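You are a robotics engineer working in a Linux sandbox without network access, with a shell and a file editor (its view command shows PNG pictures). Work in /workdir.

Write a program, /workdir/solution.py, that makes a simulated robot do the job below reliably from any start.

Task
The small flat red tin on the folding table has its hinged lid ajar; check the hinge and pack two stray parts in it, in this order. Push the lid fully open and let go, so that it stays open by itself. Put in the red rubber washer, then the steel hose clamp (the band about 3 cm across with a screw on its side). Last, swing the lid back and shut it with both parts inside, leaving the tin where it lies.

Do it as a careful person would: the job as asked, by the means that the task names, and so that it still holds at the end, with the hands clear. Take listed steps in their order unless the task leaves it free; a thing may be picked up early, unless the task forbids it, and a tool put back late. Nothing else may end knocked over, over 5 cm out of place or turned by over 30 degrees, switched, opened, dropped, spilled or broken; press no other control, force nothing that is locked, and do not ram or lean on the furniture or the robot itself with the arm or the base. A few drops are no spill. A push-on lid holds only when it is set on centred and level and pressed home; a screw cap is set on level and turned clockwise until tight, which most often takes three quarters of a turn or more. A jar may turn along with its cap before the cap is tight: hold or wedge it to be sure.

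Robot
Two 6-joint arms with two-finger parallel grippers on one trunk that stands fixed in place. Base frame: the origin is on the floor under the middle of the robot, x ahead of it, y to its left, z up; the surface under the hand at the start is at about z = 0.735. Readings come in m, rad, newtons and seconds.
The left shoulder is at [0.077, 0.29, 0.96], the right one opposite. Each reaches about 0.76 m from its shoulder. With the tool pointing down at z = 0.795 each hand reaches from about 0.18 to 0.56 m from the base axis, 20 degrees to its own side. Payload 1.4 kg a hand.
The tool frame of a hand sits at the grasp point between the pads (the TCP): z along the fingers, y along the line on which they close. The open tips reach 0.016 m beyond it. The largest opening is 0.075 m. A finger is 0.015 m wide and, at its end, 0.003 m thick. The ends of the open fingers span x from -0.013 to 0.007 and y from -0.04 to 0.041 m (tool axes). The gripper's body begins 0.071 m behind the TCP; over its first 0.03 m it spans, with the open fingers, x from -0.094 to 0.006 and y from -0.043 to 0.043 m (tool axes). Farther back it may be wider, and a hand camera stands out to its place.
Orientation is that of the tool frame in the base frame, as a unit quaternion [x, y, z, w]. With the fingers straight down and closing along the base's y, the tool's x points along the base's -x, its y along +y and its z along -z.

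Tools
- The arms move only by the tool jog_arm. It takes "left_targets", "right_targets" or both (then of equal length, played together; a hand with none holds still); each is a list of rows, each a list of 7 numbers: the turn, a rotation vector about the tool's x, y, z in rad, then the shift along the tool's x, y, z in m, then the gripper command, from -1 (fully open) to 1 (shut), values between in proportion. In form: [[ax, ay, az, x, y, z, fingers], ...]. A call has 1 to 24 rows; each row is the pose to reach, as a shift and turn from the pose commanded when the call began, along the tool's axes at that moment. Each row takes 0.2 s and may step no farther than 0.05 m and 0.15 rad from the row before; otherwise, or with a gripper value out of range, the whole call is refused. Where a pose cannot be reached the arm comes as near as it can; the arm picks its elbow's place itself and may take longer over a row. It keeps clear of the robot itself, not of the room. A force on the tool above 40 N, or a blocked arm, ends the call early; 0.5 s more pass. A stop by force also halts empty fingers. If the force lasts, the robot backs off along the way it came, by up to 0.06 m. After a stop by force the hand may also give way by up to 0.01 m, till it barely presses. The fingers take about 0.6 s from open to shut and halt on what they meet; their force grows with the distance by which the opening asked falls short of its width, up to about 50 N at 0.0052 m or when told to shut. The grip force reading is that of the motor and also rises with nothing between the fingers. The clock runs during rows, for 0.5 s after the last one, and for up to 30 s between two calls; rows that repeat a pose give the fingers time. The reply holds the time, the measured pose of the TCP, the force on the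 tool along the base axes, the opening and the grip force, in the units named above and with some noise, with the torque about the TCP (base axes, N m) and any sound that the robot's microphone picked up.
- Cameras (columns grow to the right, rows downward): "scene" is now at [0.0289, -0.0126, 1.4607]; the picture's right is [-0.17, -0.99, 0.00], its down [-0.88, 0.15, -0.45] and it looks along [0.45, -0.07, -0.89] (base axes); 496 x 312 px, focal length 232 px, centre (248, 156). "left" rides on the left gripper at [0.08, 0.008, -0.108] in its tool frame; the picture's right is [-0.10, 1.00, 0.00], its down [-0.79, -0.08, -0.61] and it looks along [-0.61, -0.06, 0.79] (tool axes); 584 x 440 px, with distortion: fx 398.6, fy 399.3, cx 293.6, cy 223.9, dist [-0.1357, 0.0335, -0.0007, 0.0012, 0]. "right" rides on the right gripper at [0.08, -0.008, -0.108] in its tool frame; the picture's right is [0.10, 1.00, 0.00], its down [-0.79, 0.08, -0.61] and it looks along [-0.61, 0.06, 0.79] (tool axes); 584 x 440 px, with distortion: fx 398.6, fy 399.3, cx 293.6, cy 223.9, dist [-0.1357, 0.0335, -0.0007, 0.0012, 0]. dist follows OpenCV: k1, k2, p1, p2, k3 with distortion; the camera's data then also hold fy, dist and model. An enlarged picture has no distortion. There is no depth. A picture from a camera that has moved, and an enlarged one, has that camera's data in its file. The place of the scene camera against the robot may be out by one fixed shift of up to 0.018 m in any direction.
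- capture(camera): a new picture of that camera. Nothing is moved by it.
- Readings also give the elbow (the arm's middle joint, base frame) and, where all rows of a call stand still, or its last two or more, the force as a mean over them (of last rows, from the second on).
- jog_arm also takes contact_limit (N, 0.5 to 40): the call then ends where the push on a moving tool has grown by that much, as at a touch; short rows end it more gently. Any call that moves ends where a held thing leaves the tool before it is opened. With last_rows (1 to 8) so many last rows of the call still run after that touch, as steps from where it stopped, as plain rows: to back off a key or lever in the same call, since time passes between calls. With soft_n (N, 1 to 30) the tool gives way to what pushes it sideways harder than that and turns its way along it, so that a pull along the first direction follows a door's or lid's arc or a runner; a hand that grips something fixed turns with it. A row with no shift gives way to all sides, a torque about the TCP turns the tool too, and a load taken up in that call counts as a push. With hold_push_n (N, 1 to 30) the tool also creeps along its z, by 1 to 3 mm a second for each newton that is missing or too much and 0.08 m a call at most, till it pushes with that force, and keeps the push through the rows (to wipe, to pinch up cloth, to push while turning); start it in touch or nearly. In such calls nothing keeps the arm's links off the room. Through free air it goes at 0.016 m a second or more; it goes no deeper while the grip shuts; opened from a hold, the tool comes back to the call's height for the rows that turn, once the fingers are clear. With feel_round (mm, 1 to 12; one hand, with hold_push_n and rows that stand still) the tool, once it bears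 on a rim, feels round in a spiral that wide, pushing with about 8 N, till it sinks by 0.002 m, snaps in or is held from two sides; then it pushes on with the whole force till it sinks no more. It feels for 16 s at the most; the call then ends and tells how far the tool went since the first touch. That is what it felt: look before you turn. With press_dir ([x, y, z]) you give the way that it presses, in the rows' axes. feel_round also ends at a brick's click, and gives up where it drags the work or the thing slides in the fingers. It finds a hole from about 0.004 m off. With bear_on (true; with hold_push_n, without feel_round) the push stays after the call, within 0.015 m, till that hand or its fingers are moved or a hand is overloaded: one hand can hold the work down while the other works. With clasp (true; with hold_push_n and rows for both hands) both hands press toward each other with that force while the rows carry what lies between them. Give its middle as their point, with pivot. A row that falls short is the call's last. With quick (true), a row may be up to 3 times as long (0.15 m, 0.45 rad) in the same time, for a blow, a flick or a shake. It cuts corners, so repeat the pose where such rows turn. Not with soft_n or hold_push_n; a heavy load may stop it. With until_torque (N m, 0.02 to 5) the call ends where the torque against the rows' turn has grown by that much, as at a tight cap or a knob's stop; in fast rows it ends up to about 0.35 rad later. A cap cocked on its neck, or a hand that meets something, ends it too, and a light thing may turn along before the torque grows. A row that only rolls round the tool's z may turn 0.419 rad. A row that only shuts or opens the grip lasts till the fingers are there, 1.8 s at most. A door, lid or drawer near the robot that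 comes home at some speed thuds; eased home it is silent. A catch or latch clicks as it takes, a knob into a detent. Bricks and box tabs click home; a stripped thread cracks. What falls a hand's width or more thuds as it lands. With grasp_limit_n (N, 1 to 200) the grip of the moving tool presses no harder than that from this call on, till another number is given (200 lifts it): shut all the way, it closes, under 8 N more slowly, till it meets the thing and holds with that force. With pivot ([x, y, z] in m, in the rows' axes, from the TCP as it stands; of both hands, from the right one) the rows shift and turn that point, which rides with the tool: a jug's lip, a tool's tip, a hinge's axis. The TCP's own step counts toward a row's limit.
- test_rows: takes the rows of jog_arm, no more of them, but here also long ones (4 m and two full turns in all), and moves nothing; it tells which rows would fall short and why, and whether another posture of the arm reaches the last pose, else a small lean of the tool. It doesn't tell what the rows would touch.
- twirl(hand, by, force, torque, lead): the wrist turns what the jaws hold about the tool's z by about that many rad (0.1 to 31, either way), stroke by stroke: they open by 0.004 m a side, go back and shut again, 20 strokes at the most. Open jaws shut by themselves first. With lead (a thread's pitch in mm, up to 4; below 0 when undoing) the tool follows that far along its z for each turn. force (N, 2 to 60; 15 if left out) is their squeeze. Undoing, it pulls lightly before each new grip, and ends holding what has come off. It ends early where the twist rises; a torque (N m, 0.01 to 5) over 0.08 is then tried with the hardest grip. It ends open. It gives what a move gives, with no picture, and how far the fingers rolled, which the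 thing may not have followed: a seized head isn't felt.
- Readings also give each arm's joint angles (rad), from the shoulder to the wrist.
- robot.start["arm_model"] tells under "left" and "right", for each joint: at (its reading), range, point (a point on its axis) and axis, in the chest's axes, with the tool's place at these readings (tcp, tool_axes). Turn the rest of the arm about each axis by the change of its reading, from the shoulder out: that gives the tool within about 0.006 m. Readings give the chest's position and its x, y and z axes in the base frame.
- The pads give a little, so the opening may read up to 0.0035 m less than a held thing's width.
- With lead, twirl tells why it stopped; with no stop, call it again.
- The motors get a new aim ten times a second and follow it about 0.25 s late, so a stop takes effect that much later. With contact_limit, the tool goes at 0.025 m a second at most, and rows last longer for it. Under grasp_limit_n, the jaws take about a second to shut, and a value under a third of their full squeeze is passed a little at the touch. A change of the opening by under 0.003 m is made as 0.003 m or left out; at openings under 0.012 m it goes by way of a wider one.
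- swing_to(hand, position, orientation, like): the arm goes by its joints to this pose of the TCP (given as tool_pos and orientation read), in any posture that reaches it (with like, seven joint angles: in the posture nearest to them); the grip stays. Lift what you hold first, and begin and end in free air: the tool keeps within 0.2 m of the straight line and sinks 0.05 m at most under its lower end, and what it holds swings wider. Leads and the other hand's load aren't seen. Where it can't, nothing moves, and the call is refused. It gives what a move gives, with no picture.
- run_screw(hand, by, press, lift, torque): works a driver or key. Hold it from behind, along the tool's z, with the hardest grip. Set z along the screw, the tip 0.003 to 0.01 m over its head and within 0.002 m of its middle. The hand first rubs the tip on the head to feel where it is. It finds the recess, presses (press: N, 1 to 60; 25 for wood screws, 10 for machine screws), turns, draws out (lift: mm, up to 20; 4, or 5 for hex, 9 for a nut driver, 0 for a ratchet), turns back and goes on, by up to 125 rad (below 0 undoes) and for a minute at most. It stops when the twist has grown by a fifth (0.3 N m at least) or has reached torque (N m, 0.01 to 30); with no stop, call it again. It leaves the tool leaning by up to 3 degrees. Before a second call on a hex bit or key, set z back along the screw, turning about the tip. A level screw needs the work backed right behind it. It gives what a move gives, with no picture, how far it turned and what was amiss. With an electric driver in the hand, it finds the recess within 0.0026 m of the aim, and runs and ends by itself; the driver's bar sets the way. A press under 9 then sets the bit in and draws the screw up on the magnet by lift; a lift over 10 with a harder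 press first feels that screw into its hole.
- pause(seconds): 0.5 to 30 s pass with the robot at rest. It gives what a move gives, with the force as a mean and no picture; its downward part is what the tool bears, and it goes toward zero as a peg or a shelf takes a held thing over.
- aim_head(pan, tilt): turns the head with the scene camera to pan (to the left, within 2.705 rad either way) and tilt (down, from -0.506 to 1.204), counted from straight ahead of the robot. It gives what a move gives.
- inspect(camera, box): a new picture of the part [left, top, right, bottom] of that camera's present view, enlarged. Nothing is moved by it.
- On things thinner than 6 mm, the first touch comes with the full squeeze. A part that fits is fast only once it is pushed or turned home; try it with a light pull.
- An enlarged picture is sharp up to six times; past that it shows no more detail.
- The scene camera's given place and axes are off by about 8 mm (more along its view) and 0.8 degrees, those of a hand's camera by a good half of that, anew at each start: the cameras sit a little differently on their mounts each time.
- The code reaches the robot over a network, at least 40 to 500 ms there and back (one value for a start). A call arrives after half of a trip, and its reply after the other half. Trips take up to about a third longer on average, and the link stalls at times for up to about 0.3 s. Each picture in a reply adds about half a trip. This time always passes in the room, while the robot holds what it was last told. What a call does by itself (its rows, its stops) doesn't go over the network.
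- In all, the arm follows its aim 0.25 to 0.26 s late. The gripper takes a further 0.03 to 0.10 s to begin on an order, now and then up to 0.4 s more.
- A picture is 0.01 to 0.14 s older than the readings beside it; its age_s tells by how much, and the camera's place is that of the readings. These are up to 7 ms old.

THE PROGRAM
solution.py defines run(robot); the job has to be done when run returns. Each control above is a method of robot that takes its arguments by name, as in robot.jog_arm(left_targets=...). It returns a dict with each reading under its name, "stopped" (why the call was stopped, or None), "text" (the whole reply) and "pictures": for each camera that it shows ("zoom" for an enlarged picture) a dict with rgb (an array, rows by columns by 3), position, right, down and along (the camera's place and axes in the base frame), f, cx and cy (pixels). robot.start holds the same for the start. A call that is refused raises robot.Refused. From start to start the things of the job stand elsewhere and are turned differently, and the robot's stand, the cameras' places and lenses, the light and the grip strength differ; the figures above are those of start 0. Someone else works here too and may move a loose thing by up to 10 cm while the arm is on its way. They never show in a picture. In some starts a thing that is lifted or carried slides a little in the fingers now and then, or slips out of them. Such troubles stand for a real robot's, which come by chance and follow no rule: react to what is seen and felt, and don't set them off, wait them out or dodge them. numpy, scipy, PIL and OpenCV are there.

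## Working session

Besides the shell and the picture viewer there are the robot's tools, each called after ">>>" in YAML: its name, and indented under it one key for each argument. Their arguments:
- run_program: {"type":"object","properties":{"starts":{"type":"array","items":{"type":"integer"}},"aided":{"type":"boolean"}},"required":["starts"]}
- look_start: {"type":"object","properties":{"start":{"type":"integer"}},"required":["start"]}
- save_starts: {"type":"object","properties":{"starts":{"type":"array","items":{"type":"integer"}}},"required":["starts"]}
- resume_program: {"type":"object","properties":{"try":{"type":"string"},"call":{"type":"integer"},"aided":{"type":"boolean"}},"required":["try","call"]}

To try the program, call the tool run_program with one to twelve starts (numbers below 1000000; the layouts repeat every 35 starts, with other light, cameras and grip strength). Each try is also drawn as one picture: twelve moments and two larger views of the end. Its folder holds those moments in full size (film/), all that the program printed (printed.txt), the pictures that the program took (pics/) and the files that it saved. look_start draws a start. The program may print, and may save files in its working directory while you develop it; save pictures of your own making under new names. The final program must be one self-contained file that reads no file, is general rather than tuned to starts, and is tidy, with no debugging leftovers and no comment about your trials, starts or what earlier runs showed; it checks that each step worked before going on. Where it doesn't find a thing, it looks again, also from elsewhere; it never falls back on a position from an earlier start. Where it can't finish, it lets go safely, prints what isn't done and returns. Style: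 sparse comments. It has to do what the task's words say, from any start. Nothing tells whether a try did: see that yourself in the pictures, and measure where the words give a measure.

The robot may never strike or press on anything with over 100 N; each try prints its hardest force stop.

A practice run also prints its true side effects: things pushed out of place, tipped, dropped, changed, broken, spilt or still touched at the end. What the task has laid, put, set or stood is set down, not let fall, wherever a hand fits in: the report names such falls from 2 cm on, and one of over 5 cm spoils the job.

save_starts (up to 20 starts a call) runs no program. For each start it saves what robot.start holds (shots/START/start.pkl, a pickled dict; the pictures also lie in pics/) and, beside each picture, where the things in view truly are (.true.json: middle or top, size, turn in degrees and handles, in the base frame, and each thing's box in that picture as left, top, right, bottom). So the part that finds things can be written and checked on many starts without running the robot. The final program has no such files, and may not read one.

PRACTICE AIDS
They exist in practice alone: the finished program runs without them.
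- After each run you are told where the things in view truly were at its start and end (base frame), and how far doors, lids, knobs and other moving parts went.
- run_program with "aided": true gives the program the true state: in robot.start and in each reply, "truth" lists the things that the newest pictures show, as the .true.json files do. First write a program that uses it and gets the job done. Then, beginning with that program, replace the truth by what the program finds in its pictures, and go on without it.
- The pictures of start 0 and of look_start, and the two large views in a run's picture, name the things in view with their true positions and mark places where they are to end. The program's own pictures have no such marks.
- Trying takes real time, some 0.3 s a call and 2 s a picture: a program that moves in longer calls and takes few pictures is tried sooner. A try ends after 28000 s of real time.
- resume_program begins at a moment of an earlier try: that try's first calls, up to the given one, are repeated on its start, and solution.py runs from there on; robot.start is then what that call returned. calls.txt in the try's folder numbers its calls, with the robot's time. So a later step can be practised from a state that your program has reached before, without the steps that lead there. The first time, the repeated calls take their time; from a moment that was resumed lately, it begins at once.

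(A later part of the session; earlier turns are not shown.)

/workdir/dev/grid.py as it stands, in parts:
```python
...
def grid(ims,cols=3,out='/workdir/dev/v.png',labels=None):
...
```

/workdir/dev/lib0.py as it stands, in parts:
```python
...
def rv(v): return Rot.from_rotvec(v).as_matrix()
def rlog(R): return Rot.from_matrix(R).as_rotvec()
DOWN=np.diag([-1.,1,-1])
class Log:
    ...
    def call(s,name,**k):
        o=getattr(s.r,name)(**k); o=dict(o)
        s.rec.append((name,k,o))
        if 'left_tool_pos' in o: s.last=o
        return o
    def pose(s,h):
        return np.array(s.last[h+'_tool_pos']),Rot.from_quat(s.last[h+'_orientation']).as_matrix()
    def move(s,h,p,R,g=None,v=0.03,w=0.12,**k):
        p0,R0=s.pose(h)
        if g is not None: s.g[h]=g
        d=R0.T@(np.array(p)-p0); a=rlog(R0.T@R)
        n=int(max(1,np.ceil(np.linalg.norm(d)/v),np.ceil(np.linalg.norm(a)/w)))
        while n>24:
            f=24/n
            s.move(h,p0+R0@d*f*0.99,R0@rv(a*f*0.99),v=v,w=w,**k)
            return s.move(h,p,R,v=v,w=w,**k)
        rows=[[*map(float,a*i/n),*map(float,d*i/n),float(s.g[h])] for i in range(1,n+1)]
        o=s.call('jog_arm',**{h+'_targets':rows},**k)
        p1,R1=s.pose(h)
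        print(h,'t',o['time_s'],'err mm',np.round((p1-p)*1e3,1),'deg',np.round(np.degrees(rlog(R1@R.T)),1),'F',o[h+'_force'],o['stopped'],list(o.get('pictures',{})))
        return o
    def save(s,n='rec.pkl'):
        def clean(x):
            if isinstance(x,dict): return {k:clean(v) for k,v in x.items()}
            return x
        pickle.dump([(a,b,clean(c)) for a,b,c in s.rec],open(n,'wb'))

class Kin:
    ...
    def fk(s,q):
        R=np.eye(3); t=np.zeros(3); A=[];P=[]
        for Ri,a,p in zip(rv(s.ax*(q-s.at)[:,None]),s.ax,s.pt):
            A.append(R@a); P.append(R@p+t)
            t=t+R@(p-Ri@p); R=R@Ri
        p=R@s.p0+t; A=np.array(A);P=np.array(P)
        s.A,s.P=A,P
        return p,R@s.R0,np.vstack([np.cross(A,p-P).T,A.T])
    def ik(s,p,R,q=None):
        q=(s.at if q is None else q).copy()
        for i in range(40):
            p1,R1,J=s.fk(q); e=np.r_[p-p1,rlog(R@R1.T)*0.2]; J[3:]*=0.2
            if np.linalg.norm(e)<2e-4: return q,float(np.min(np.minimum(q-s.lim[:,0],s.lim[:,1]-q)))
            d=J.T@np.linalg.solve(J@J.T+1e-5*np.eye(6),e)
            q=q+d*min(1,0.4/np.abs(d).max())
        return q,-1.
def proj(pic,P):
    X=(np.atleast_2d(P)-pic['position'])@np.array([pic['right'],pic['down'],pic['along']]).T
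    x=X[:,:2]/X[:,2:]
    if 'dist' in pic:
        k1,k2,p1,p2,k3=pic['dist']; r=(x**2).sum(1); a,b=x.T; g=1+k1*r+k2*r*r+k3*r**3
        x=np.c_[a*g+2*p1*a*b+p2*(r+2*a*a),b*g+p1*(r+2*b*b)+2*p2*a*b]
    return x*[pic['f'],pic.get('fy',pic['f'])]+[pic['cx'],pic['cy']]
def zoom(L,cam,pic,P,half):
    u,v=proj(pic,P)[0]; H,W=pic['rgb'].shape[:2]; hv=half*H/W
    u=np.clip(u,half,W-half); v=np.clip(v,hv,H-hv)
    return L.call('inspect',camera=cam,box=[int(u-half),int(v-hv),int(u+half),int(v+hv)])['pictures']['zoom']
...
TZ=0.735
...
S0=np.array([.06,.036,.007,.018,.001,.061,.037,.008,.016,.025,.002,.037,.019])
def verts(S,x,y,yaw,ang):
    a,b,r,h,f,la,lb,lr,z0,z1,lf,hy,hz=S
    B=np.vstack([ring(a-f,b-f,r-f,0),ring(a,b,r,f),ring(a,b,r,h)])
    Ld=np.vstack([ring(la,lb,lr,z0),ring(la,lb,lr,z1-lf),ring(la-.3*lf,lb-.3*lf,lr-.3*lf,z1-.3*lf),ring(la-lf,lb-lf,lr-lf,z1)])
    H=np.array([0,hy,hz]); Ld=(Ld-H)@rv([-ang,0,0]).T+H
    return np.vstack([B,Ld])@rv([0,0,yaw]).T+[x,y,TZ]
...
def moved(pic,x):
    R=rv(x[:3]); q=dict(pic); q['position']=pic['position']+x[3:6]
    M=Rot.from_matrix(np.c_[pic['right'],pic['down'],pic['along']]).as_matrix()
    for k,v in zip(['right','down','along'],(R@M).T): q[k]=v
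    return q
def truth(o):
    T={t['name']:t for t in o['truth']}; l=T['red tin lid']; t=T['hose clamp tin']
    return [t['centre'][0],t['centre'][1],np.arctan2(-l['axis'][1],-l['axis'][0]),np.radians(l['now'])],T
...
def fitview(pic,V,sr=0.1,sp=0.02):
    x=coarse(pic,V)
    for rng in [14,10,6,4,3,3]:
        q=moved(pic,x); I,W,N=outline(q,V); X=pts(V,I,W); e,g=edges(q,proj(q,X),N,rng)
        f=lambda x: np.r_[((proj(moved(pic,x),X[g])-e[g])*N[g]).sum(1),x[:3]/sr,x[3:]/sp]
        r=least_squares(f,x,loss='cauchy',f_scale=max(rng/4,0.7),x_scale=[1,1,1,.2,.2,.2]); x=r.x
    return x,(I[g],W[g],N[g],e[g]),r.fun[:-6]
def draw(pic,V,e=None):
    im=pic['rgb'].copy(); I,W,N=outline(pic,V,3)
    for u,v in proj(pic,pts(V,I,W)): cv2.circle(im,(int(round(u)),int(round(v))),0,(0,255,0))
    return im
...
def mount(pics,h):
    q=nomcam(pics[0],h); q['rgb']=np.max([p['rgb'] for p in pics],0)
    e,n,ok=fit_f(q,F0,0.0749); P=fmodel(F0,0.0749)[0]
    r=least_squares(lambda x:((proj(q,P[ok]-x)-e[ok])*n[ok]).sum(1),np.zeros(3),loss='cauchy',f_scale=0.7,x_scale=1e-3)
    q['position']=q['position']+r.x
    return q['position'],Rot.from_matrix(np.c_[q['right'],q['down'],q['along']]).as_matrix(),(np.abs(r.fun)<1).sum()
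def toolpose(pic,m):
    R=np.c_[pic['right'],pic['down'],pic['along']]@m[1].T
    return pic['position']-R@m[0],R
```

>>> run_program:
  starts: [1,20]
  aided: true

```text
start 1: the program ran to its end; ended at 130 s after 133 calls; force stops 0; side effects: clamp tin was pushed out of place; picture: runs/006_start1/film.png
truly, at the start (base frame, m): red tin lid middle [0.354, 0.059, 0.781], turned to 44.7 degrees (shut 0.0, open 130.0); new washer middle [0.337, 0.216, 0.738], turned 34.0 degrees; hose clamp tin middle [0.355, 0.047, 0.744], turned 6.0 degrees; hose clamp middle [0.385, 0.238, 0.739], turned 29.0 degrees; rubber eraser block middle [0.365, -0.116, 0.747], turned -10.0 degrees; rubber stopper middle [0.363, -0.149, 0.746], turned 0.0 degrees; square key middle [0.386, -0.134, 0.742], turned -101.0 degrees; dark nut middle [0.398, -0.133, 0.741], turned 0.0 degrees; flux brush middle [0.427, -0.095, 0.741], turned 3.0 degrees; steel coupler middle [0.402, -0.152, 0.744], turned 0.0 degrees; brass slug middle [0.414, -0.135, 0.741], turned 0.0 degrees; carpenter pencil middle [0.429, -0.125, 0.741], turned -18.0 degrees; rubber washer middle [0.43, -0.15, 0.74], turned 0.0 degrees; flapper chain middle [0.465, 0.138, 0.738], turned -90.0 degrees; yellow pencil middle [0.512, -0.091, 0.744], turned -177.0 degrees; green cap middle [0.374, -0.269, 0.744], turned 0.0 degrees
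truly, at the end (base frame, m): red tin lid middle [0.34, 0.152, 0.763], turned to 11.3 degrees (shut 0.0, open 130.0); new washer middle [0.337, 0.216, 0.738], turned 34.0 degrees; hose clamp tin middle [0.34, 0.151, 0.744], turned 6.0 degrees; hose clamp middle [0.385, 0.238, 0.739], turned 29.0 degrees; left tool box latch middle [0.307, -0.434, 0.924], turned to 84.0 degrees (shut 0.0, open 100.0); screw packet middle [0.419, -0.404, 0.825], turned 4.0 degrees; parts dish middle [0.422, -0.415, 0.83], turned 1.0 degrees; cotter pin middle [0.439, -0.43, 0.822], turned 13.0 degrees; bagged brass nuts middle [0.428, -0.472, 0.825], turned 1.0 degrees; torch tip box middle [0.423, -0.407, 0.778], turned 0.0 degrees; green cap middle [0.374, -0.269, 0.744], turned 0.0 degrees; bagged slip washers middle [0.422, -0.531, 0.826], turned 6.0 degrees; rivet sachet middle [0.537, -0.425, 0.845], turned -98.0 degrees; putty tub lid middle [0.538, -0.421, 0.841], turned 0.0 degrees; pocket screwdriver middle [0.433, -0.257, 0.744], turned -4.0 degrees; fittings box middle [0.42, -0.5, 0.775], turned 0.0 degrees
truly, parts that move: red tin lid turns from 0 (shut) to 130 (open) degrees: 44.7 at the start, 11.3 to 51.6 on the way, 11.3 at the end; left tool box latch turns from 0 (shut) to 100 (open) degrees: 84 at the start, 84 to 84 on the way, 84 at the end; large roller wheel turns from 0 (shut) to 360 (open) degrees: 0.7 at the start, 0.7 to 0.7 on the way, 0.7 at the end
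 0
left t 96.9 err mm [-1.9 -0.7 -2.8] deg [ 0.1  0.5 -0.1] F [0.2, 1.3, -3.8] None []
   tin [0.34  0.151] [ 6.3 11.3] 0
left t 98.7 err mm [ 0.7  0.3 -0. ] deg [0. 0. 0.] F [-1.8, 1.0, -3.0] None []
   tin [0.34  0.151] [ 6.3 11.3] 0
left t 100.4 err mm [ 1.1 -0.9  2.8] deg [-0.3 -0.3 -0.1] F [-1.0, 2.2, -0.3] None []
   tin [0.34  0.151] [ 6.3 11.3] 0
left t 102.0 err mm [ 1.5 -1.4  4.6] deg [-0.3 -1.  -0.2] F [-2.7, 3.3, 0.4] None []
   tin [0.34  0.151] [ 6.3 11.3] 0
left t 103.6 err mm [-0.6 -0.1 -0.6] deg [ 0.  -0.   0.5] F [-2.5, 2.6, 0.8] None []
   tin [0.34  0.151] [ 6.3 11.3] 0
left t 105.2 err mm [-0.7  1.3  1. ] deg [ 0.1  0.2 -0.1] F [-4.4, 3.3, 1.2] None []
   tin [0.34  0.151] [ 6.3 11.3] 0
left t 107.1 err mm [ 0.3 -0.2  0. ] deg [-0.   0.4 -0.1] F [-1.1, 2.9, 2.5] None []
   tin [0.34  0.151] [ 6.3 11.3] 0
left t 108.7 err mm [-1.6  0.7  0.4] deg [-0.1  0.1 -0.2] F [-2.5, 2.7, 0.3] None []
   tin [0.34  0.151] [ 6.3 11.3] 0
left t 110.5 err mm [-0.2 -0.3 -0.4] deg [0.2 0.1 0.1] F [-4.4, 4.6, 1.3] None []
   tin [0.34  0.151] [ 6.3 11.3] 0
left t 112.0 err mm [ 2.6 -1.3 -0.3] deg [-0.1 -0.3  0.3] F [3.2, -3.0, 0.7] None []
   tin [0.34  0.151] [ 6.3 11.3] 0
left t 113.3 err mm [ 2.2 -1.   1. ] deg [-0.2 -0.3  0.1] F [-1.9, 1.5, 1.0] None []
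   tin [0.34  0.151] [ 6.3 11.3] 0
left t 114.5 err mm [ 0.8 -0.3  1.4] deg [-0.1 -0.2 -0.2] F [0.8, 0.0, 1.5] None []
   tin [0.34  0.151] [ 6.3 11.3] 0
left t 115.9 err mm [-0.3  0.3  0.4] deg [-0.1 -0.2 -0.1] F [0.1, 0.7, 2.5] None []
4]
left joints allow a turn about the tool's z of: [2.967, -1.222]
chest position: [0.0001, 0.0001, 0.96]
chest axes: [[1.0, 0.0, 0.0], [0.0, 1.0, 0.0], [0.0, 0.0, 1.0]]
head pan, tilt: [0.101, 1.051]
   tin [0.34  0.151] [ 6.3 11.3] 0
left t 117.3 err mm [-2.4  1.5 -1.5] deg [ 0.3  0.4 -0.1] F [-3.6, 3.8, 1.3] None []
4]
left joints allow a turn about the tool's z of: [2.967, -1.222]
chest position: [0.0001, 0.0001, 0.96]
chest axes: [[1.0, 0.0, 0.0], [0.0, 1.0, 0.0], [0.0, 0.0, 1.0]]
head pan, tilt: [0.101, 1.051]
   tin [0.34  0.151] [ 6.3 11.3] 0
left t 119.2 err mm [ -2.6   0.4 -11.3] deg [1.  1.  0.1] F [-0.5, -0.4, -1.9] None []
left t 122.2 err mm [ 2.7 -1.3  4.4] deg [-0.2 -0.1  0.3] F [4.2, -4.7, -0.4] None []
left t 123.6 err mm [-0.  -0.2 -1.3] deg [-0.3 -0.2 -0.3] F [3.8, -3.3, 0.4] None []
left t 126.1 err mm [1.1 2.9 2.9] deg [-0.4 -0.9 -0.1] F [-5.3, 6.5, -1.4] None []
left t 129.1 err mm [-1.8 -2.7  0.1] deg [ 0.4 -0.   0.3] F [0.6, -1.3, 1.3] None []

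start 20: the program ran to its end; ended at 143 s after 132 calls; force stops 0; side effects: clamp tin was pushed out of place; picture: runs/006_start20/film.png
truly, at the start (base frame, m): red tin lid middle [0.375, -0.05, 0.781], turned to 44.7 degrees (shut 0.0, open 130.0); new washer middle [0.378, 0.034, 0.738], turned 119.0 degrees; hose clamp tin middle [0.376, -0.038, 0.744], turned 177.0 degrees; rubber eraser block middle [0.365, -0.166, 0.747], turned -10.0 degrees; rubber stopper middle [0.363, -0.199, 0.746], turned 0.0 degrees; square key middle [0.386, -0.184, 0.742], turned -101.0 degrees; dark nut middle [0.398, -0.183, 0.741], turned 0.0 degrees; steel coupler middle [0.402, -0.202, 0.744], turned 0.0 degrees; brass slug middle [0.414, -0.185, 0.741], turned 0.0 degrees; flux brush middle [0.427, -0.145, 0.741], turned 3.0 degrees; carpenter pencil middle [0.429, -0.175, 0.741], turned -18.0 degrees; large socket middle [0.449, -0.201, 0.748], turned 0.0 degrees; rubber washer middle [0.43, -0.2, 0.74], turned 0.0 degrees; flapper chain middle [0.465, 0.088, 0.738], turned -90.0 degrees; yellow pencil middle [0.512, -0.141, 0.744], turned -177.0 degrees; pocket screwdriver middle [0.433, -0.307, 0.744], turned -4.0 degrees
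truly, at the end (base frame, m): red tin lid middle [0.371, -0.102, 0.756], turned to 0.5 degrees (shut 0.0, open 130.0); new washer middle [0.378, 0.034, 0.738], turned 119.0 degrees; hose clamp tin middle [0.371, -0.102, 0.744], turned -174.0 degrees; hose clamp middle [0.271, 0.017, 0.739], turned -120.0 degrees; left tool box latch middle [0.307, -0.485, 0.924], turned to 84.0 degrees (shut 0.0, open 100.0); parts dish middle [0.422, -0.465, 0.83], turned 1.0 degrees; green cap middle [0.379, -0.336, 0.744], turned 2.0 degrees; bagged brass nuts middle [0.428, -0.522, 0.825], turned 1.0 degrees; pocket screwdriver middle [0.438, -0.321, 0.744], turned -2.0 degrees; rubber stopper middle [0.364, -0.216, 0.746], turned 2.0 degrees; steel ferrule middle [0.45, -0.31, 0.742], turned 2.0 degrees; steel spacer middle [0.453, -0.339, 0.741], turned 2.0 degrees; steel coupler middle [0.404, -0.218, 0.744], turned 2.0 degrees; rubber eraser block middle [0.365, -0.183, 0.747], turned -8.0 degrees; rivet sachet middle [0.537, -0.475, 0.845], turned -98.0 degrees; square key middle [0.386, -0.2, 0.742], turned -99.0 degrees
truly, parts that move: red tin lid turns from 0 (shut) to 130 (open) degrees: 44.7 at the start, -0 to 51.2 on the way, 0.5 at the end; left tool box latch turns from 0 (shut) to 100 (open) degrees: 84 at the start, 84 to 84 on the way, 84 at the end; large roller wheel turns from 0 (shut) to 360 (open) degrees: 0.7 at the start, 0.7 to 0.7 on the way, 0.7 at the end
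7] [-174.9   -0. ] 0
right t 108.6 err mm [-0.4 -0.6 -1.1] deg [-0.2  0.3 -0.3] F [-1.0, -0.5, -2.2] None []
   tin [ 0.372 -0.097] [-174.9   -0. ] 0
right t 110.4 err mm [1.  0.7 2.1] deg [ 0.2 -0.3 -0. ] F [-0.1, -0.7, -2.1] None []
   tin [ 0.372 -0.097] [-174.9   -0. ] 0
right t 112.3 err mm [2.6 0.8 6.3] deg [ 0.6 -1.   0.1] F [-6.9, -4.4, 0.2] None []
   tin [ 0.372 -0.097] [-174.9   -0. ] 0
right t 114.3 err mm [-1.1 -0.4  0.3] deg [ 0.1 -0.3  0.1] F [-4.3, -2.9, -0.9] None []
   tin [ 0.372 -0.097] [-174.9   -0. ] 0
right t 116.3 err mm [ 1.1 -0.9  0.6] deg [ 0.   0.2 -0.3] F [-4.6, -2.9, 0.5] None []
   tin [ 0.372 -0.097] [-174.9   -0. ] 0
right t 118.3 err mm [-1.4 -0.1  0.1] deg [-0.1  0.2 -0.3] F [-7.3, -6.6, 1.1] None []
   tin [ 0.372 -0.097] [-174.9   -0. ] 0
right t 120.1 err mm [-0.6 -0.6 -0.1] deg [-0.2  0.3  0.3] F [-4.1, -3.6, 1.0] None []
   tin [ 0.372 -0.097] [-174.9   -0. ] 0
right t 122.0 err mm [2.  3.4 1.7] deg [ 0.6 -0.5 -0. ] F [0.2, 0.6, 1.4] None []
   tin [ 0.372 -0.097] [-174.9   -0. ] 0
right t 123.6 err mm [1.4 0.4 2.4] deg [ 0.4 -0.5 -0. ] F [-0.6, -2.0, 1.9] None []
   tin [ 0.372 -0.097] [-174.9   -0. ] 0
right t 125.0 err mm [-2.4 -0.8 -2.1] deg [-0.6  0.7 -0. ] F [0.2, -0.1, 0.8] None []
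   tin [ 0.372 -0.097] [-174.9   -0. ] 0
right t 126.2 err mm [ 0.7  1.1 -0.7] deg [ 0.1 -0.1 -0. ] F [3.2, 1.7, 1.2] None []
   tin [ 0.372 -0.097] [-174.9   -0. ] 0
right t 127.8 err mm [0.9 0.3 2. ] deg [ 0.2 -0.3 -0. ] F [0.1, 1.2, 1.7] None []
1]
right joints allow a turn about the tool's z of: [1.396, -2.793]
chest position: [0.0001, 0.0, 0.9602]
chest axes: [[1.0, 0.0, 0.0], [0.0, 1.0, 0.0], [0.0, 0.0, 1.0]]
head pan, tilt: [0.101, 1.052]
   tin [ 0.372 -0.097] [-174.9   -0. ] 0
right t 129.5 err mm [-1.8 -1.5 -2.4] deg [-0.3  0.3 -0. ] F [-3.5, -3.2, 0.5] None []
6]
right joints allow a turn about the tool's z of: [1.396, -2.793]
chest position: [0.0001, 0.0, 0.9602]
chest axes: [[1.0, 0.0, 0.0], [0.0, 1.0, 0.0], [0.0, 0.0, 1.0]]
head pan, tilt: [0.101, 1.052]
   tin [ 0.372 -0.097] [-174.9   -0. ] 0
right t 131.5 err mm [ -1.9   1.5 -10.7] deg [-1.   1.2  0.1] F [5.9, 4.5, -0.8] None []
right t 133.2 err mm [ 3.2 -2.7  4. ] deg [ 0.1 -0.7  0.4] F [3.9, 3.3, 0.2] None []
right t 136.8 err mm [-2.1  2.9 -1.1] deg [ 0.1  0.  -0.5] F [1.3, 1.3, -0.3] None []
right t 138.7 err mm [ 0.6 -0.9  1.4] deg [ 0.6  0.1 -0.2] F [4.9, 2.5, 0.9] None []
right t 142.3 err mm [-1.  -0.4 -0.1] deg [-0.4 -0.6  0.7] F [-3.0, 0.7, -3.0] None []
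```

```bash
cd /workdir; for s in 1 20; do grep -E "mount|BEST|^err|   tin" runs/006_start$s/printed.txt | head -22; done; python3 - <<'E'
import sys; sys.path.insert(0,'dev')
from lib0 import *; from grid import grid
rec=pickle.load(open('runs/006_start1/rec.pkl','rb'))
P=[o['pictures']['left']['rgb'] for n,k,o in rec if n=='capture' and k['camera']=='left']
grid([P[i][:330,60:530] for i in [8,9,10,11,12,13]],3)
E
```

```text
mount left [ 0.07931658  0.00433337 -0.10167032] 69
mount right [ 0.08297189 -0.00694985 -0.10476765] 69
BEST 0.4353684861902154 left
err [ 4.8674669   3.64328061 -1.78704455] [0.01069421 0.0157511  0.00666388]
err [ 5.24919656  3.71743478 -1.41928085] [0.00851841 0.01722537 0.00341006]
   tin [0.355 0.047] [ 6.3 44.7] 0
   tin [0.355 0.048] [ 5.8 44.5] 0
   tin [0.355 0.049] [ 5.8 44.9] 0
   tin [0.353 0.057] [ 6.3 47.2] 0
   tin [0.352 0.066] [ 6.3 51. ] 0
   tin [0.347 0.084] [ 6.3 51.6] 0
   tin [0.346 0.1  ] [ 5.8 49.9] 0
   tin [0.344 0.12 ] [ 5.8 45.4] 0
   tin [0.342 0.134] [ 5.8 40.2] 0
   tin [0.341 0.141] [ 6.9 37. ] 0
   tin [0.34  0.151] [ 6.3 31.9] 0
   tin [0.34  0.151] [ 6.3 31.9] 0
   tin [0.34  0.151] [ 6.3 11.6] 0
   tin [0.34  0.151] [ 6.3 11.3] 0
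   tin [0.34  0.151] [ 6.3 11.3] 0
   tin [0.34  0.151] [ 6.3 11.3] 0
   tin [0.34  0.151] [ 6.3 11.3] 0
mount left [ 0.07864597  0.00402417 -0.10709605] 69
mount right [ 0.07745852 -0.00948516 -0.10818861] 69
BEST 0.36383411613166317 right
err [ 0.76077323 -1.74122706 -2.88930492] [-0.00302794  0.00052895  0.006771  ]
err [ 0.46065094 -1.25360038 -2.97420728] [-0.00148583  0.00135757  0.00627266]
   tin [ 0.376 -0.038] [176.6  44.7] 0
   tin [ 0.376 -0.039] [176.6  44.7] 0
   tin [ 0.375 -0.04 ] [176.6  44.8] 0
   tin [ 0.375 -0.049] [176.6  47.4] 0
   tin [ 0.374 -0.059] [176.6  50.1] 0
   tin [ 0.375 -0.077] [176.6  51.2] 0
   tin [ 0.372 -0.095] [-180.    50.1] 0
   tin [ 0.372 -0.098] [-177.1   51. ] 0
   tin [ 0.374 -0.11 ] [-175.4   21.2] 31
   tin [ 0.375 -0.12 ] [-174.9    3.8] 51
   tin [ 0.375 -0.12 ] [-174.9    3.8] 51
   tin [ 0.372 -0.097] [-174.9   -0. ] 0
   tin [ 0.372 -0.097] [-174.9   -0. ] 0
   tin [ 0.372 -0.097] [-174.9   -0. ] 0
   tin [ 0.372 -0.097] [-174.9   -0. ] 0
   tin [ 0.372 -0.097] [-174.9   -0. ] 0
   tin [ 0.372 -0.097] [-174.9   -0. ] 0
```

View /workdir/dev/v.png

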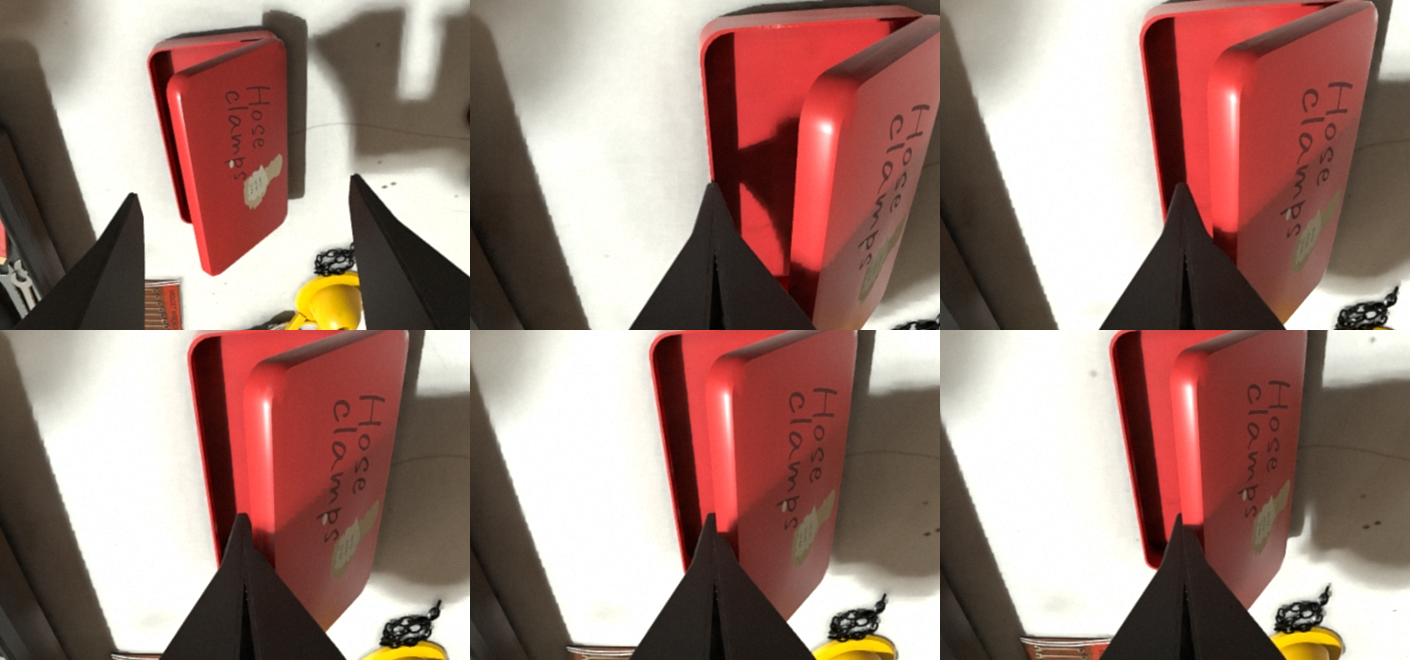

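```bash
cd /workdir; sed -i "s/^        print(h,'t',o\['time_s'\]/        if o['stopped'] or getattr(s,'verbose',0): print(h,'t',o['time_s']/" dev/base.py dev/lib0.py; cat >> dev/lib0.py <<'E'
def go(L,h,p,R,n=3,**k):
    for i in range(n):
        L.move(h,p,R,**k)
        if np.linalg.norm(L.pose(h)[0]-p)<0.0015: break
def cloud():
    out=[]
    for d in np.arange(0,0.06,0.001):
        t=0.0028+0.175*d+0.25*max(0,d-0.028)
        for x in np.linspace(0.0065,-0.0042-0.88*d,12): out+=[[x,t,0.0157-d],[x,-t,0.0157-d]]
        for y in np.linspace(-t,t,5): out+=[[0.0065,y,0.0157-d],[-0.0042-0.88*d,y,0.0157-d]]
    return np.array(out)
CL=cloud()
def contact(R,H,S,a,rho,side):
    Z=np.array([0,0,1.]); er=S*np.cos(a)+Z*np.sin(a); en=Z*np.cos(a)-S*np.sin(a)
    P=(CL-[0,0,0.0157])@R.T; r=P@er+rho; n=P@en; m=r<0.074
    if side>0: off=np.min((np.where(r>0.071,-0.003,0.005)-n)[m])
    else: off=np.max((0.006-n)[m])
    return H+er*rho+en*off-R[:,2]*0.0157
E
cat dev/lib0.py > solution.py; cat >> solution.py <<'E'
def run(robot):
    L=Log(robot); tp,T=truth(robot.start); V=verts(S0,*tp)
    K={h:Kin(robot.start,h) for h in ['left','right']}
    park={h:K[h].fk(np.array([-0.15,0,1.65,1.4,1.57,0]))[:2] for h in K}
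    def frame(tp):
        Rt=rv([0,0,tp[2]]); return np.array([tp[0],tp[1],TZ])+Rt@[0,0.037,0.019],-Rt[:,1],Rt[:,0]
    Z=np.array([0,0,1.])
    def rep(tag=''):
        t,T=truth(L.last); print(tag,'   tin',np.round(t[:2],4),np.round(np.degrees(t[2:]),1),T['hose clamp tin']['tilt']); return t
    def look(h): 
        o=L.call('capture',camera=h); L.last['truth']=o['truth']; return o['pictures'][h]
    try:
        for h in K: L.move(h,*park[h])
        h='right'; H,S,X=frame(tp); R=rv([0,0,tp[2]])@DOWN
        go(L,h,H+S*0.04+Z*0.13+R[:,0]*0.04,R); pics=[look(h)]
        R=rv(X*np.radians(40))@R; print(R[:,2])
        go(L,h,H+S*0.09+Z*0.09+R[:,0]*0.04,R); pics.append(look(h)); m=mount(pics,h); print(m[0],m[2]); pic=pics[-1]
        x,ob,r=fitview(pic,V); pt,Rtr=toolpose(moved(pic,x),m); pr,Rr=L.pose(h); e=pt-pr; print('err',np.degrees(rlog(Rtr@Rr.T)),e)
        go(L,h,H+S*0.09+Z*0.05-e,R,g=1)
        go(L,h,contact(Rtr,H,S,np.radians(28),0.062,1)+S*0.015-e,R)
        for a in [30,35,40,45,50,55,60,70,80,90,100,110,120,130]:
            L.move(h,contact(Rtr,H,S,np.radians(a),0.062,1)-e,R,v=0.002); look(h); t=rep(a)
            if np.hypot(t[0]-tp[0],t[1]-tp[1])>0.03: break
    finally:
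        L.save()
E
```

```text
(no output)
```

>>> run_program:
  starts: [3]
  aided: true

```text
start 3: the program ran to its end; ended at 57 s after 35 calls; force stops 0; side effects: clamp tin lid is still touched; picture: runs/007_start3/film.png
truly, at the start (base frame, m): red tin lid middle [0.376, -0.073, 0.781], turned to 45.0 degrees (shut 0.0, open 130.0); new washer middle [0.367, 0.145, 0.738], turned -85.0 degrees; hose clamp tin middle [0.375, -0.084, 0.744], turned -5.0 degrees; hose clamp middle [0.356, -0.006, 0.739], turned 167.0 degrees; rubber eraser block middle [0.365, -0.166, 0.747], turned -10.0 degrees; rubber stopper middle [0.363, -0.199, 0.746], turned 0.0 degrees; square key middle [0.386, -0.184, 0.742], turned -101.0 degrees; dark nut middle [0.398, -0.183, 0.741], turned 0.0 degrees; steel coupler middle [0.402, -0.202, 0.744], turned 0.0 degrees; brass slug middle [0.414, -0.185, 0.741], turned 0.0 degrees; flux brush middle [0.427, -0.145, 0.741], turned 3.0 degrees; carpenter pencil middle [0.429, -0.175, 0.741], turned -18.0 degrees; rubber washer middle [0.43, -0.2, 0.74], turned 0.0 degrees; large socket middle [0.449, -0.201, 0.748], turned 0.0 degrees; green cap middle [0.374, -0.319, 0.744], turned 0.0 degrees; pocket screwdriver middle [0.433, -0.307, 0.744], turned -4.0 degrees
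truly, at the end (base frame, m): red tin lid middle [0.379, -0.031, 0.787], turned to 60.2 degrees (shut 0.0, open 130.0); new washer middle [0.367, 0.145, 0.738], turned -85.0 degrees; hose clamp tin middle [0.384, -0.05, 0.744], turned 13.0 degrees; hose clamp middle [0.356, -0.006, 0.739], turned 167.0 degrees; rubber eraser block middle [0.364, -0.167, 0.747], turned -10.0 degrees; carpenter pencil middle [0.428, -0.176, 0.741], turned -18.0 degrees; square key middle [0.385, -0.185, 0.742], turned -101.0 degrees; dark nut middle [0.397, -0.184, 0.741], turned 0.0 degrees; brass slug middle [0.412, -0.186, 0.741], turned 0.0 degrees; yellow pencil middle [0.511, -0.142, 0.744], turned -177.0 degrees; steel coupler middle [0.401, -0.203, 0.744], turned 0.0 degrees; rubber stopper middle [0.362, -0.2, 0.746], turned 0.0 degrees; rubber washer middle [0.429, -0.201, 0.74], turned 0.0 degrees; large socket middle [0.448, -0.202, 0.748], turned 0.0 degrees; midget wrench pouch middle [0.555, -0.075, 0.738], turned -1.0 degrees; flapper chain middle [0.465, 0.088, 0.738], turned -90.0 degrees
truly, parts that move: red tin lid turns from 0 (shut) to 130 (open) degrees: 45 at the start, 45 to 60.2 on the way, 60.2 at the end
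[ 0.057618    0.64020003 -0.76604444]
[ 0.07658807 -0.00906692 -0.11029776] 58
err [-3.03996364 -1.02648253 -3.21678443] [-0.02516847 -0.00842439  0.01561604]
30    tin [ 0.375 -0.084] [-5.1 45. ] 0
35    tin [ 0.375 -0.084] [-5.1 45. ] 0
40    tin [ 0.375 -0.084] [-5.1 45. ] 0
45    tin [ 0.375 -0.084] [-5.1 45. ] 0
50    tin [ 0.375 -0.084] [-5.1 45. ] 0
55    tin [ 0.375 -0.084] [-5.1 45.4] 0
60    tin [ 0.381 -0.076] [-0.  47.2] 0
70    tin [ 0.379 -0.067] [ 3.4 53.4] 0
80    tin [ 0.381 -0.059] [ 7.5 56.6] 0
90    tin [ 0.384 -0.05 ] [13.3 60.2] 0
```

```bash
cd /workdir; python3 - <<'E'
import sys; sys.path.insert(0,'dev')
from lib0 import *; from grid import grid
rec=pickle.load(open('runs/007_start3/rec.pkl','rb'))
tp,T=truth(rec[0][2]); V=verts(S0,*tp)
P=[o['pictures']['right'] for n,k,o in rec if n=='capture']
ims=[]
for p in P[:2]:
    x,ob,r=fitview(p,V); print(np.degrees(x[:3]),x[3:],np.median(abs(r))); ims.append(draw(moved(p,x),V))
grid(ims+[P[i]['rgb'] for i in [4,7,9,11]],3)
E
```

```text
[-1.06661288 -0.40492053 -1.43199993] [0.00849964 0.00252457 0.00188902] 0.13497703038100456
[-3.12297643 -1.10090337 -3.2248414 ] [-0.02659525 -0.00247734  0.01920569] 0.17865657932330653
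```

View /workdir/dev/v.png

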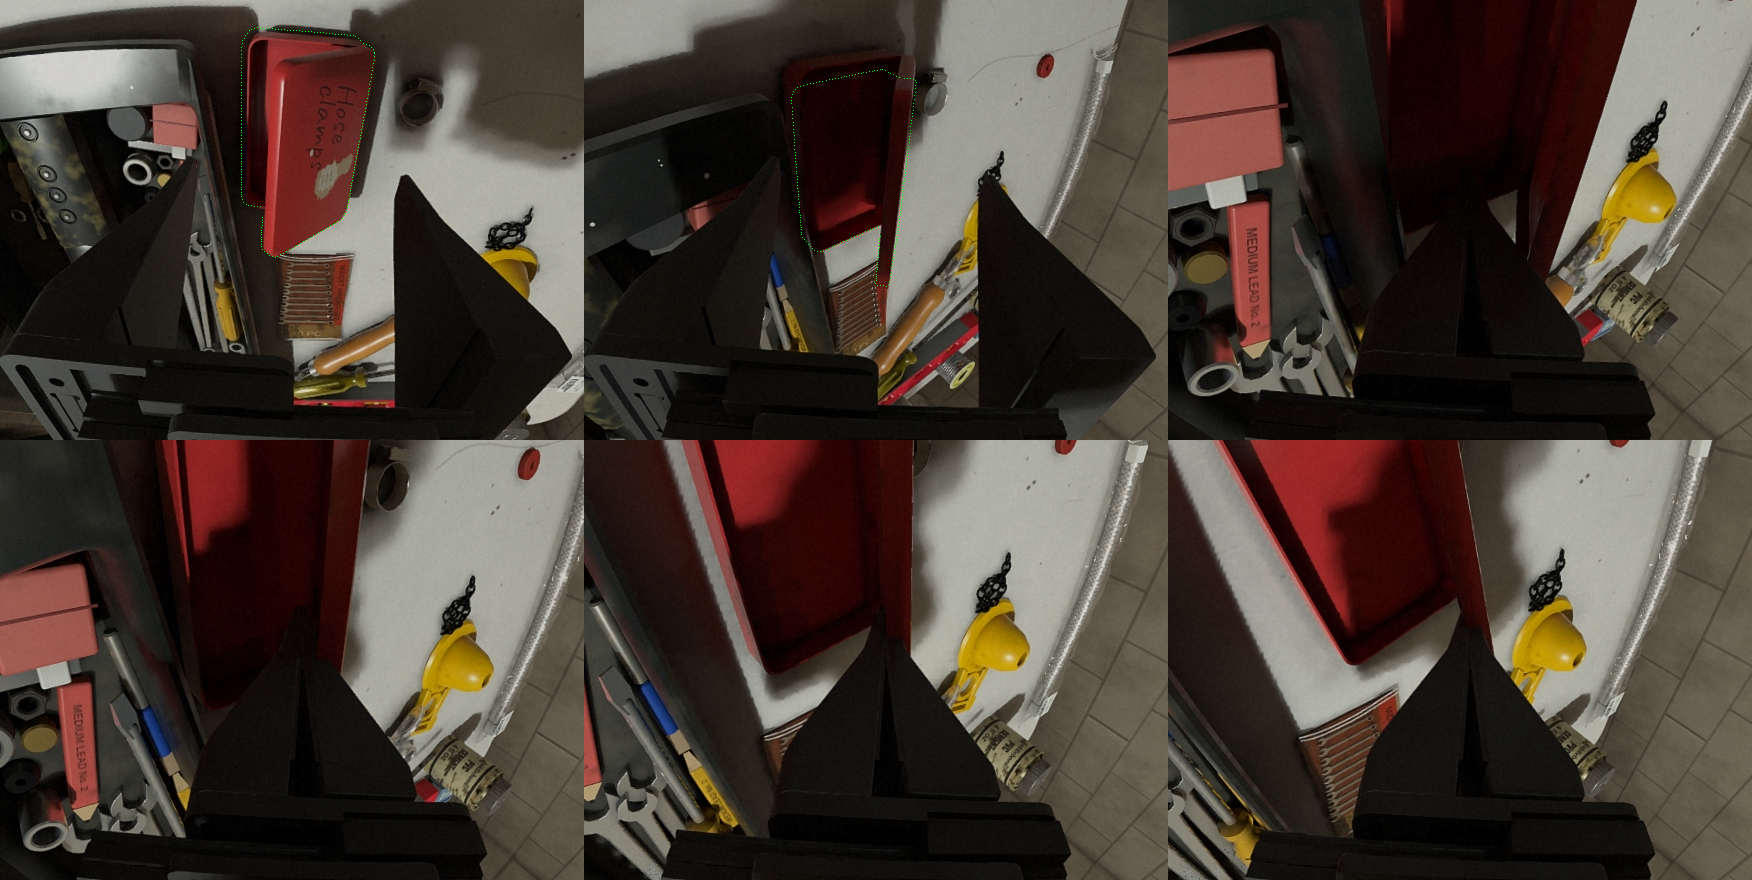

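```bash
cd /workdir; cat dev/lib0.py > solution.py; cat >> solution.py <<'E'
def run(robot):
    L=Log(robot)
    K={h:Kin(robot.start,h) for h in ['left','right']}
    park={h:K[h].fk(np.array([-0.15,0,1.65,1.4,1.57,0]))[:2] for h in K}
    try:
        for h in K: L.move(h,*park[h])
        L.call('aim_head',pan=0.1,tilt=1.05)
        pic=L.call('capture',camera='scene')['pictures']['scene']
        view=np.array(pic['along']); cp=np.array(pic['position'])
        p=cp+view*0.45+[0,-0.05,0]
        z=np.array([0.5,-0.85,0]); z-=view*(z@view); z/=np.linalg.norm(z)
        for x in [np.cross(view,z),view]:
            R=np.c_[x,np.cross(z,x),z]
            for g in [-1,1]:
                go(L,'left',p,R,g=g,n=2)
                zoom(L,'scene',pic,p-z*0.11,130)
        L.move('left',*park['left'])
        for yl,yr in [(0,0),(-90,90),(60,-60),(-45,45),(0,-60)]:
            Rl=rv([0,0,np.radians(yl)])@DOWN; Rr=rv([0,0,np.radians(yr)])@DOWN
            go(L,'right',[0.35,-0.08,0.92],Rr,g=1,n=2); go(L,'left',[0.35,0.2,0.92],Rl,g=1,n=2)
            rows=[[0,0,0,*map(float,Rl.T@[0,-0.0125*i,0]),1] for i in range(1,25)]
            o=L.call('test_rows',left_targets=rows); print(yl,yr,o['text'][:330],[k for k in o if k not in('text','truth')])
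    finally:
        L.save()
E
```

```text
(no output)
```

>>> run_program:
  starts: [1]

```text
start 1: the program ran to its end; ended at 68 s after 42 calls; force stops 0; side effects: none; picture: runs/008_start1/film.png
truly, at the start (base frame, m): red tin lid middle [0.354, 0.059, 0.781], turned to 44.7 degrees (shut 0.0, open 130.0); new washer middle [0.337, 0.216, 0.738], turned 34.0 degrees; hose clamp tin middle [0.355, 0.047, 0.744], turned 6.0 degrees; hose clamp middle [0.385, 0.238, 0.739], turned 29.0 degrees; rubber eraser block middle [0.365, -0.116, 0.747], turned -10.0 degrees; rubber stopper middle [0.363, -0.149, 0.746], turned 0.0 degrees; square key middle [0.386, -0.134, 0.742], turned -101.0 degrees; dark nut middle [0.398, -0.133, 0.741], turned 0.0 degrees; flux brush middle [0.427, -0.095, 0.741], turned 3.0 degrees; steel coupler middle [0.402, -0.152, 0.744], turned 0.0 degrees; brass slug middle [0.414, -0.135, 0.741], turned 0.0 degrees; carpenter pencil middle [0.429, -0.125, 0.741], turned -18.0 degrees; rubber washer middle [0.43, -0.15, 0.74], turned 0.0 degrees; flapper chain middle [0.465, 0.138, 0.738], turned -90.0 degrees; yellow pencil middle [0.512, -0.091, 0.744], turned -177.0 degrees; green cap middle [0.374, -0.269, 0.744], turned 0.0 degrees
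truly, at the end (base frame, m): red tin lid middle [0.354, 0.059, 0.781], turned to 44.7 degrees (shut 0.0, open 130.0); new washer middle [0.337, 0.216, 0.738], turned 34.0 degrees; hose clamp tin middle [0.355, 0.047, 0.744], turned 6.0 degrees; hose clamp middle [0.385, 0.238, 0.739], turned 29.0 degrees; rubber eraser block middle [0.365, -0.116, 0.747], turned -10.0 degrees; rubber stopper middle [0.363, -0.149, 0.746], turned 0.0 degrees; square key middle [0.386, -0.134, 0.742], turned -101.0 degrees; dark nut middle [0.398, -0.133, 0.741], turned 0.0 degrees; flux brush middle [0.427, -0.095, 0.741], turned 3.0 degrees; steel coupler middle [0.402, -0.152, 0.744], turned 0.0 degrees; brass slug middle [0.414, -0.135, 0.741], turned 0.0 degrees; carpenter pencil middle [0.429, -0.125, 0.741], turned -18.0 degrees; rubber washer middle [0.43, -0.15, 0.74], turned 0.0 degrees; large socket middle [0.449, -0.151, 0.748], turned 0.0 degrees; flapper chain middle [0.465, 0.138, 0.738], turned -90.0 degrees; yellow pencil middle [0.512, -0.091, 0.744], turned -177.0 degrees
truly, parts that move: red tin lid turns from 0 (shut) to 130 (open) degrees: 44.7 at the start, 44.7 to 44.7 on the way, 44.7 at the end; left tool box latch turns from 0 (shut) to 100 (open) degrees: 84 at the start, 84 to 84 on the way, 84 at the end
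0 0 left hand would fall short: row 11, 12, 13, 14, 15, 16, 17, 18, 19, 20, 21, 22, 23, 24 (row 11: the arm would meet the other arm; short by 0.013 m and 0.0 rad; no clear posture reaches the last pose from here) ['stopped', 'left hand would fall short', 'pictures']
-90 90 left hand would fall short: row 4, 5, 6, 7, 8, 9, 10, 11, 12, 13, 14, 15, 16, 17, 18, 19, 20, 21, 22, 23, 24 (row 4: the arm would meet the other arm; short by 0.011 m and 0.0 rad; no clear posture reaches the last pose from here) ['stopped', 'left hand would fall short', 'pictures']
60 -60 left hand would fall short: row 17, 18, 19, 20, 21, 22, 23, 24 (row 17: the arm would meet the other arm; short by 0.004 m and 0.0 rad; no clear posture reaches the last pose from here; it does with the tool turned by [-0.506, -0.14, 0.0] rad about the base axes) ['stopped', 'left hand would fall short', 'pictures']
-45 45 left hand would fall short: row 6, 7, 8, 9, 10, 11, 12, 13, 14, 15, 16, 17, 18, 19, 20, 21, 22, 23, 24 (row 6: the arm would meet the other arm; short by 0.009 m and 0.0 rad; no clear posture reaches the last pose from here) ['stopped', 'left hand would fall short', 'pictures']
0 -60 left hand would fall short: row 15, 16, 17, 18, 19, 20, 21, 22, 23, 24 (row 15: the arm would meet the other arm; short by 0.011 m and 0.0 rad; no clear posture reaches the last pose from here) ['stopped', 'left hand would fall short', 'pictures']
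```

```bash
cd /workdir; cat > dev/a5.py <<'E'
import sys; sys.path.insert(0,'dev')
from lib0 import *; from grid import grid
rec=pickle.load(open('runs/008_start1/rec.pkl','rb'))
zs=[];last=None
for n,k,o in rec:
    if 'left_tool_pos' in o: last=o
    if n=='inspect': zs.append((o['pictures']['zoom'],last))
    if n=='test_rows': print(o['left hand would fall short'])
ims=[]
for i,ax in [(1,0),(2,1),(3,1)]:
    rng,sc=(-0.13,0.13,-0.30,0.05),2000
    pic,l=zs[i]; p=np.array(l['left_tool_pos']); R=Rot.from_quat(l['left_orientation']).as_matrix()
    xs=np.arange(rng[0],rng[1],1/sc); z=np.arange(rng[2],rng[3],1/sc)
    X,Z=np.meshgrid(xs,z); P=p+X.reshape(-1,1)*R[:,ax]+Z.reshape(-1,1)*R[:,2]-R[:,0]*0.044*ax
    uv=proj(pic,P).astype(np.float32).reshape(*X.shape,2)
    im=cv2.remap(pic['rgb'],uv[...,0],uv[...,1],cv2.INTER_CUBIC); im=(255*(im/255.)**0.6).astype(np.uint8)
    for x in np.arange(-0.3,0.2,0.02):
        c=(255,255,0) if abs(x)<1e-6 else (0,160,255)
        u=int((x-rng[0])*sc); v=int((x-rng[2])*sc)
        if 0<=u<im.shape[1]: im[::4,u]=c
        if 0<=v<im.shape[0]: im[v,::4]=c
    ims.append(im)
grid(ims,3)
E
python3 dev/a5.py
```

```text
row 11, 12, 13, 14, 15, 16, 17, 18, 19, 20, 21, 22, 23, 24 (row 11: the arm would meet the other arm; short by 0.013 m and 0.0 rad; no clear posture reaches the last pose from here)
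row 4, 5, 6, 7, 8, 9, 10, 11, 12, 13, 14, 15, 16, 17, 18, 19, 20, 21, 22, 23, 24 (row 4: the arm would meet the other arm; short by 0.011 m and 0.0 rad; no clear posture reaches the last pose from here)
row 17, 18, 19, 20, 21, 22, 23, 24 (row 17: the arm would meet the other arm; short by 0.004 m and 0.0 rad; no clear posture reaches the last pose from here; it does with the tool turned by [-0.506, -0.14, 0.0] rad about the base axes)
row 6, 7, 8, 9, 10, 11, 12, 13, 14, 15, 16, 17, 18, 19, 20, 21, 22, 23, 24 (row 6: the arm would meet the other arm; short by 0.009 m and 0.0 rad; no clear posture reaches the last pose from here)
row 15, 16, 17, 18, 19, 20, 21, 22, 23, 24 (row 15: the arm would meet the other arm; short by 0.011 m and 0.0 rad; no clear posture reaches the last pose from here)
```

View /workdir/dev/v.png

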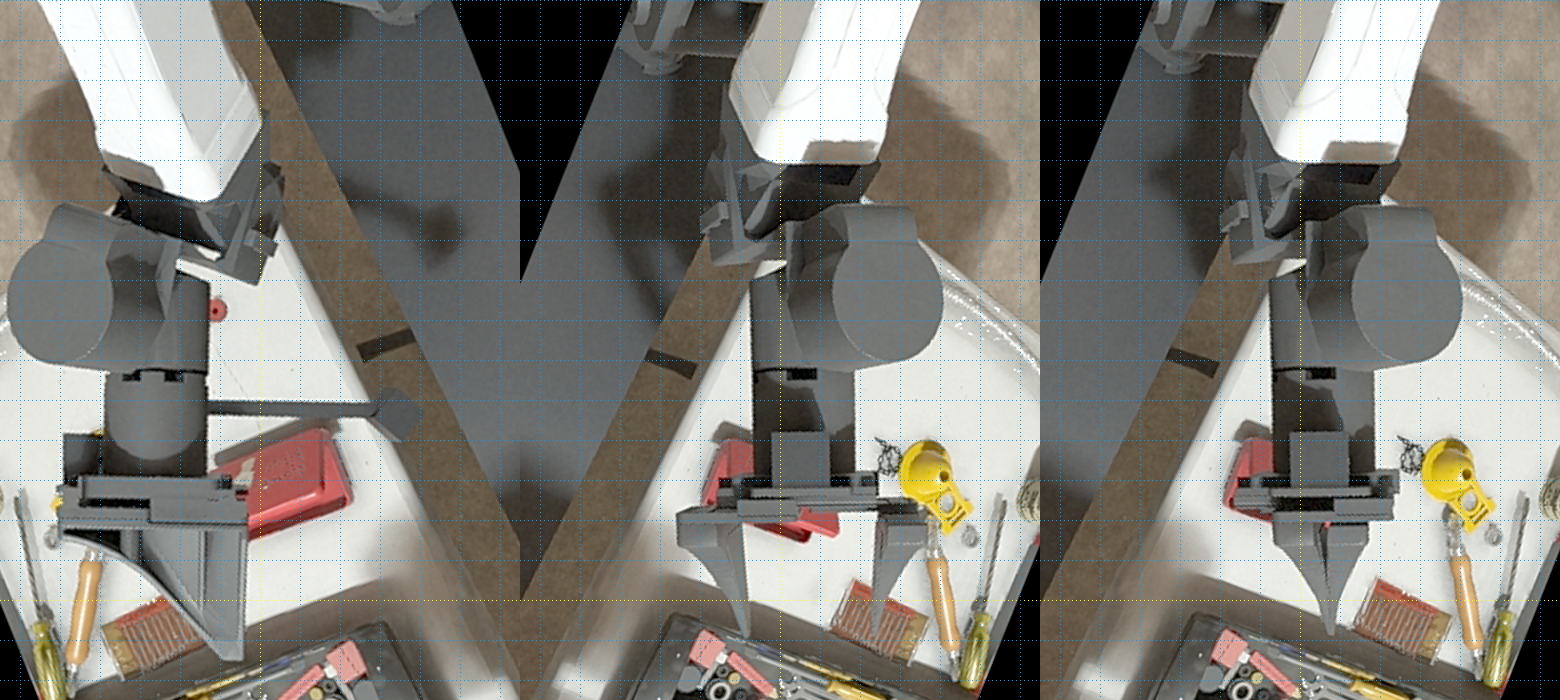

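```bash
cd /workdir; cat dev/lib0.py > solution.py; cat >> solution.py <<'E'
import re
def run(robot):
    L=Log(robot); rng=np.random.default_rng(1)
    K={h:Kin(robot.start,h) for h in ['left','right']}
    park={h:K[h].fk(np.array([-0.15,0,1.65,1.4,1.57,0]))[:2] for h in K}
    out=[]
    def rnd(sg):
        az=sg*np.pi/2+rng.uniform(-1.7,1.7); lean=rng.uniform(0,0.85)
        return rv(lean*np.array([-np.sin(az),np.cos(az),0]))@rv([0,0,rng.uniform(-np.pi,np.pi)])@DOWN
    try:
        for h in K: L.move(h,*park[h])
        for i in range(24):
            while True:
                R=rnd(-1); p=np.array([rng.uniform(0.33,0.45),rng.uniform(-0.03,0.04),0.9])
                if K['right'].ik(p,R)[1]>0.15: break
            L.move('right',[p[0],p[1],0.95],R); go(L,'right',p,R,g=1,n=1)
            qr=np.array(L.last['right_joint angles'])[Kin.IDX]; pr=L.pose('right')[0]
            n=0
            while n<22:
                Rl=rnd(1); d=np.array([rng.normal()*0.8,1,0]); d/=np.linalg.norm(d); end=pr+[0,0,rng.uniform(-0.07,0.07)]
                if min(K['left'].ik(end+d*t,Rl)[1] for t in (0.0,0.23))<0.1: continue
                n+=1; p0,R0=L.pose('left'); ts=np.linspace(0.23,0,24)
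                rows=[[*map(float,rlog(R0.T@Rl)),*map(float,R0.T@(end+d*t-p0)),1] for t in ts]
                try: o=robot.test_rows(left_targets=rows)
                except robot.Refused as e: print(e); continue
                out.append((qr,end,d,Rl,o['text']))
    finally:
        pickle.dump((out,dict(robot.start),dict(L.last)),open('coll.pkl','wb'))
E
```

```text
(no output)
```

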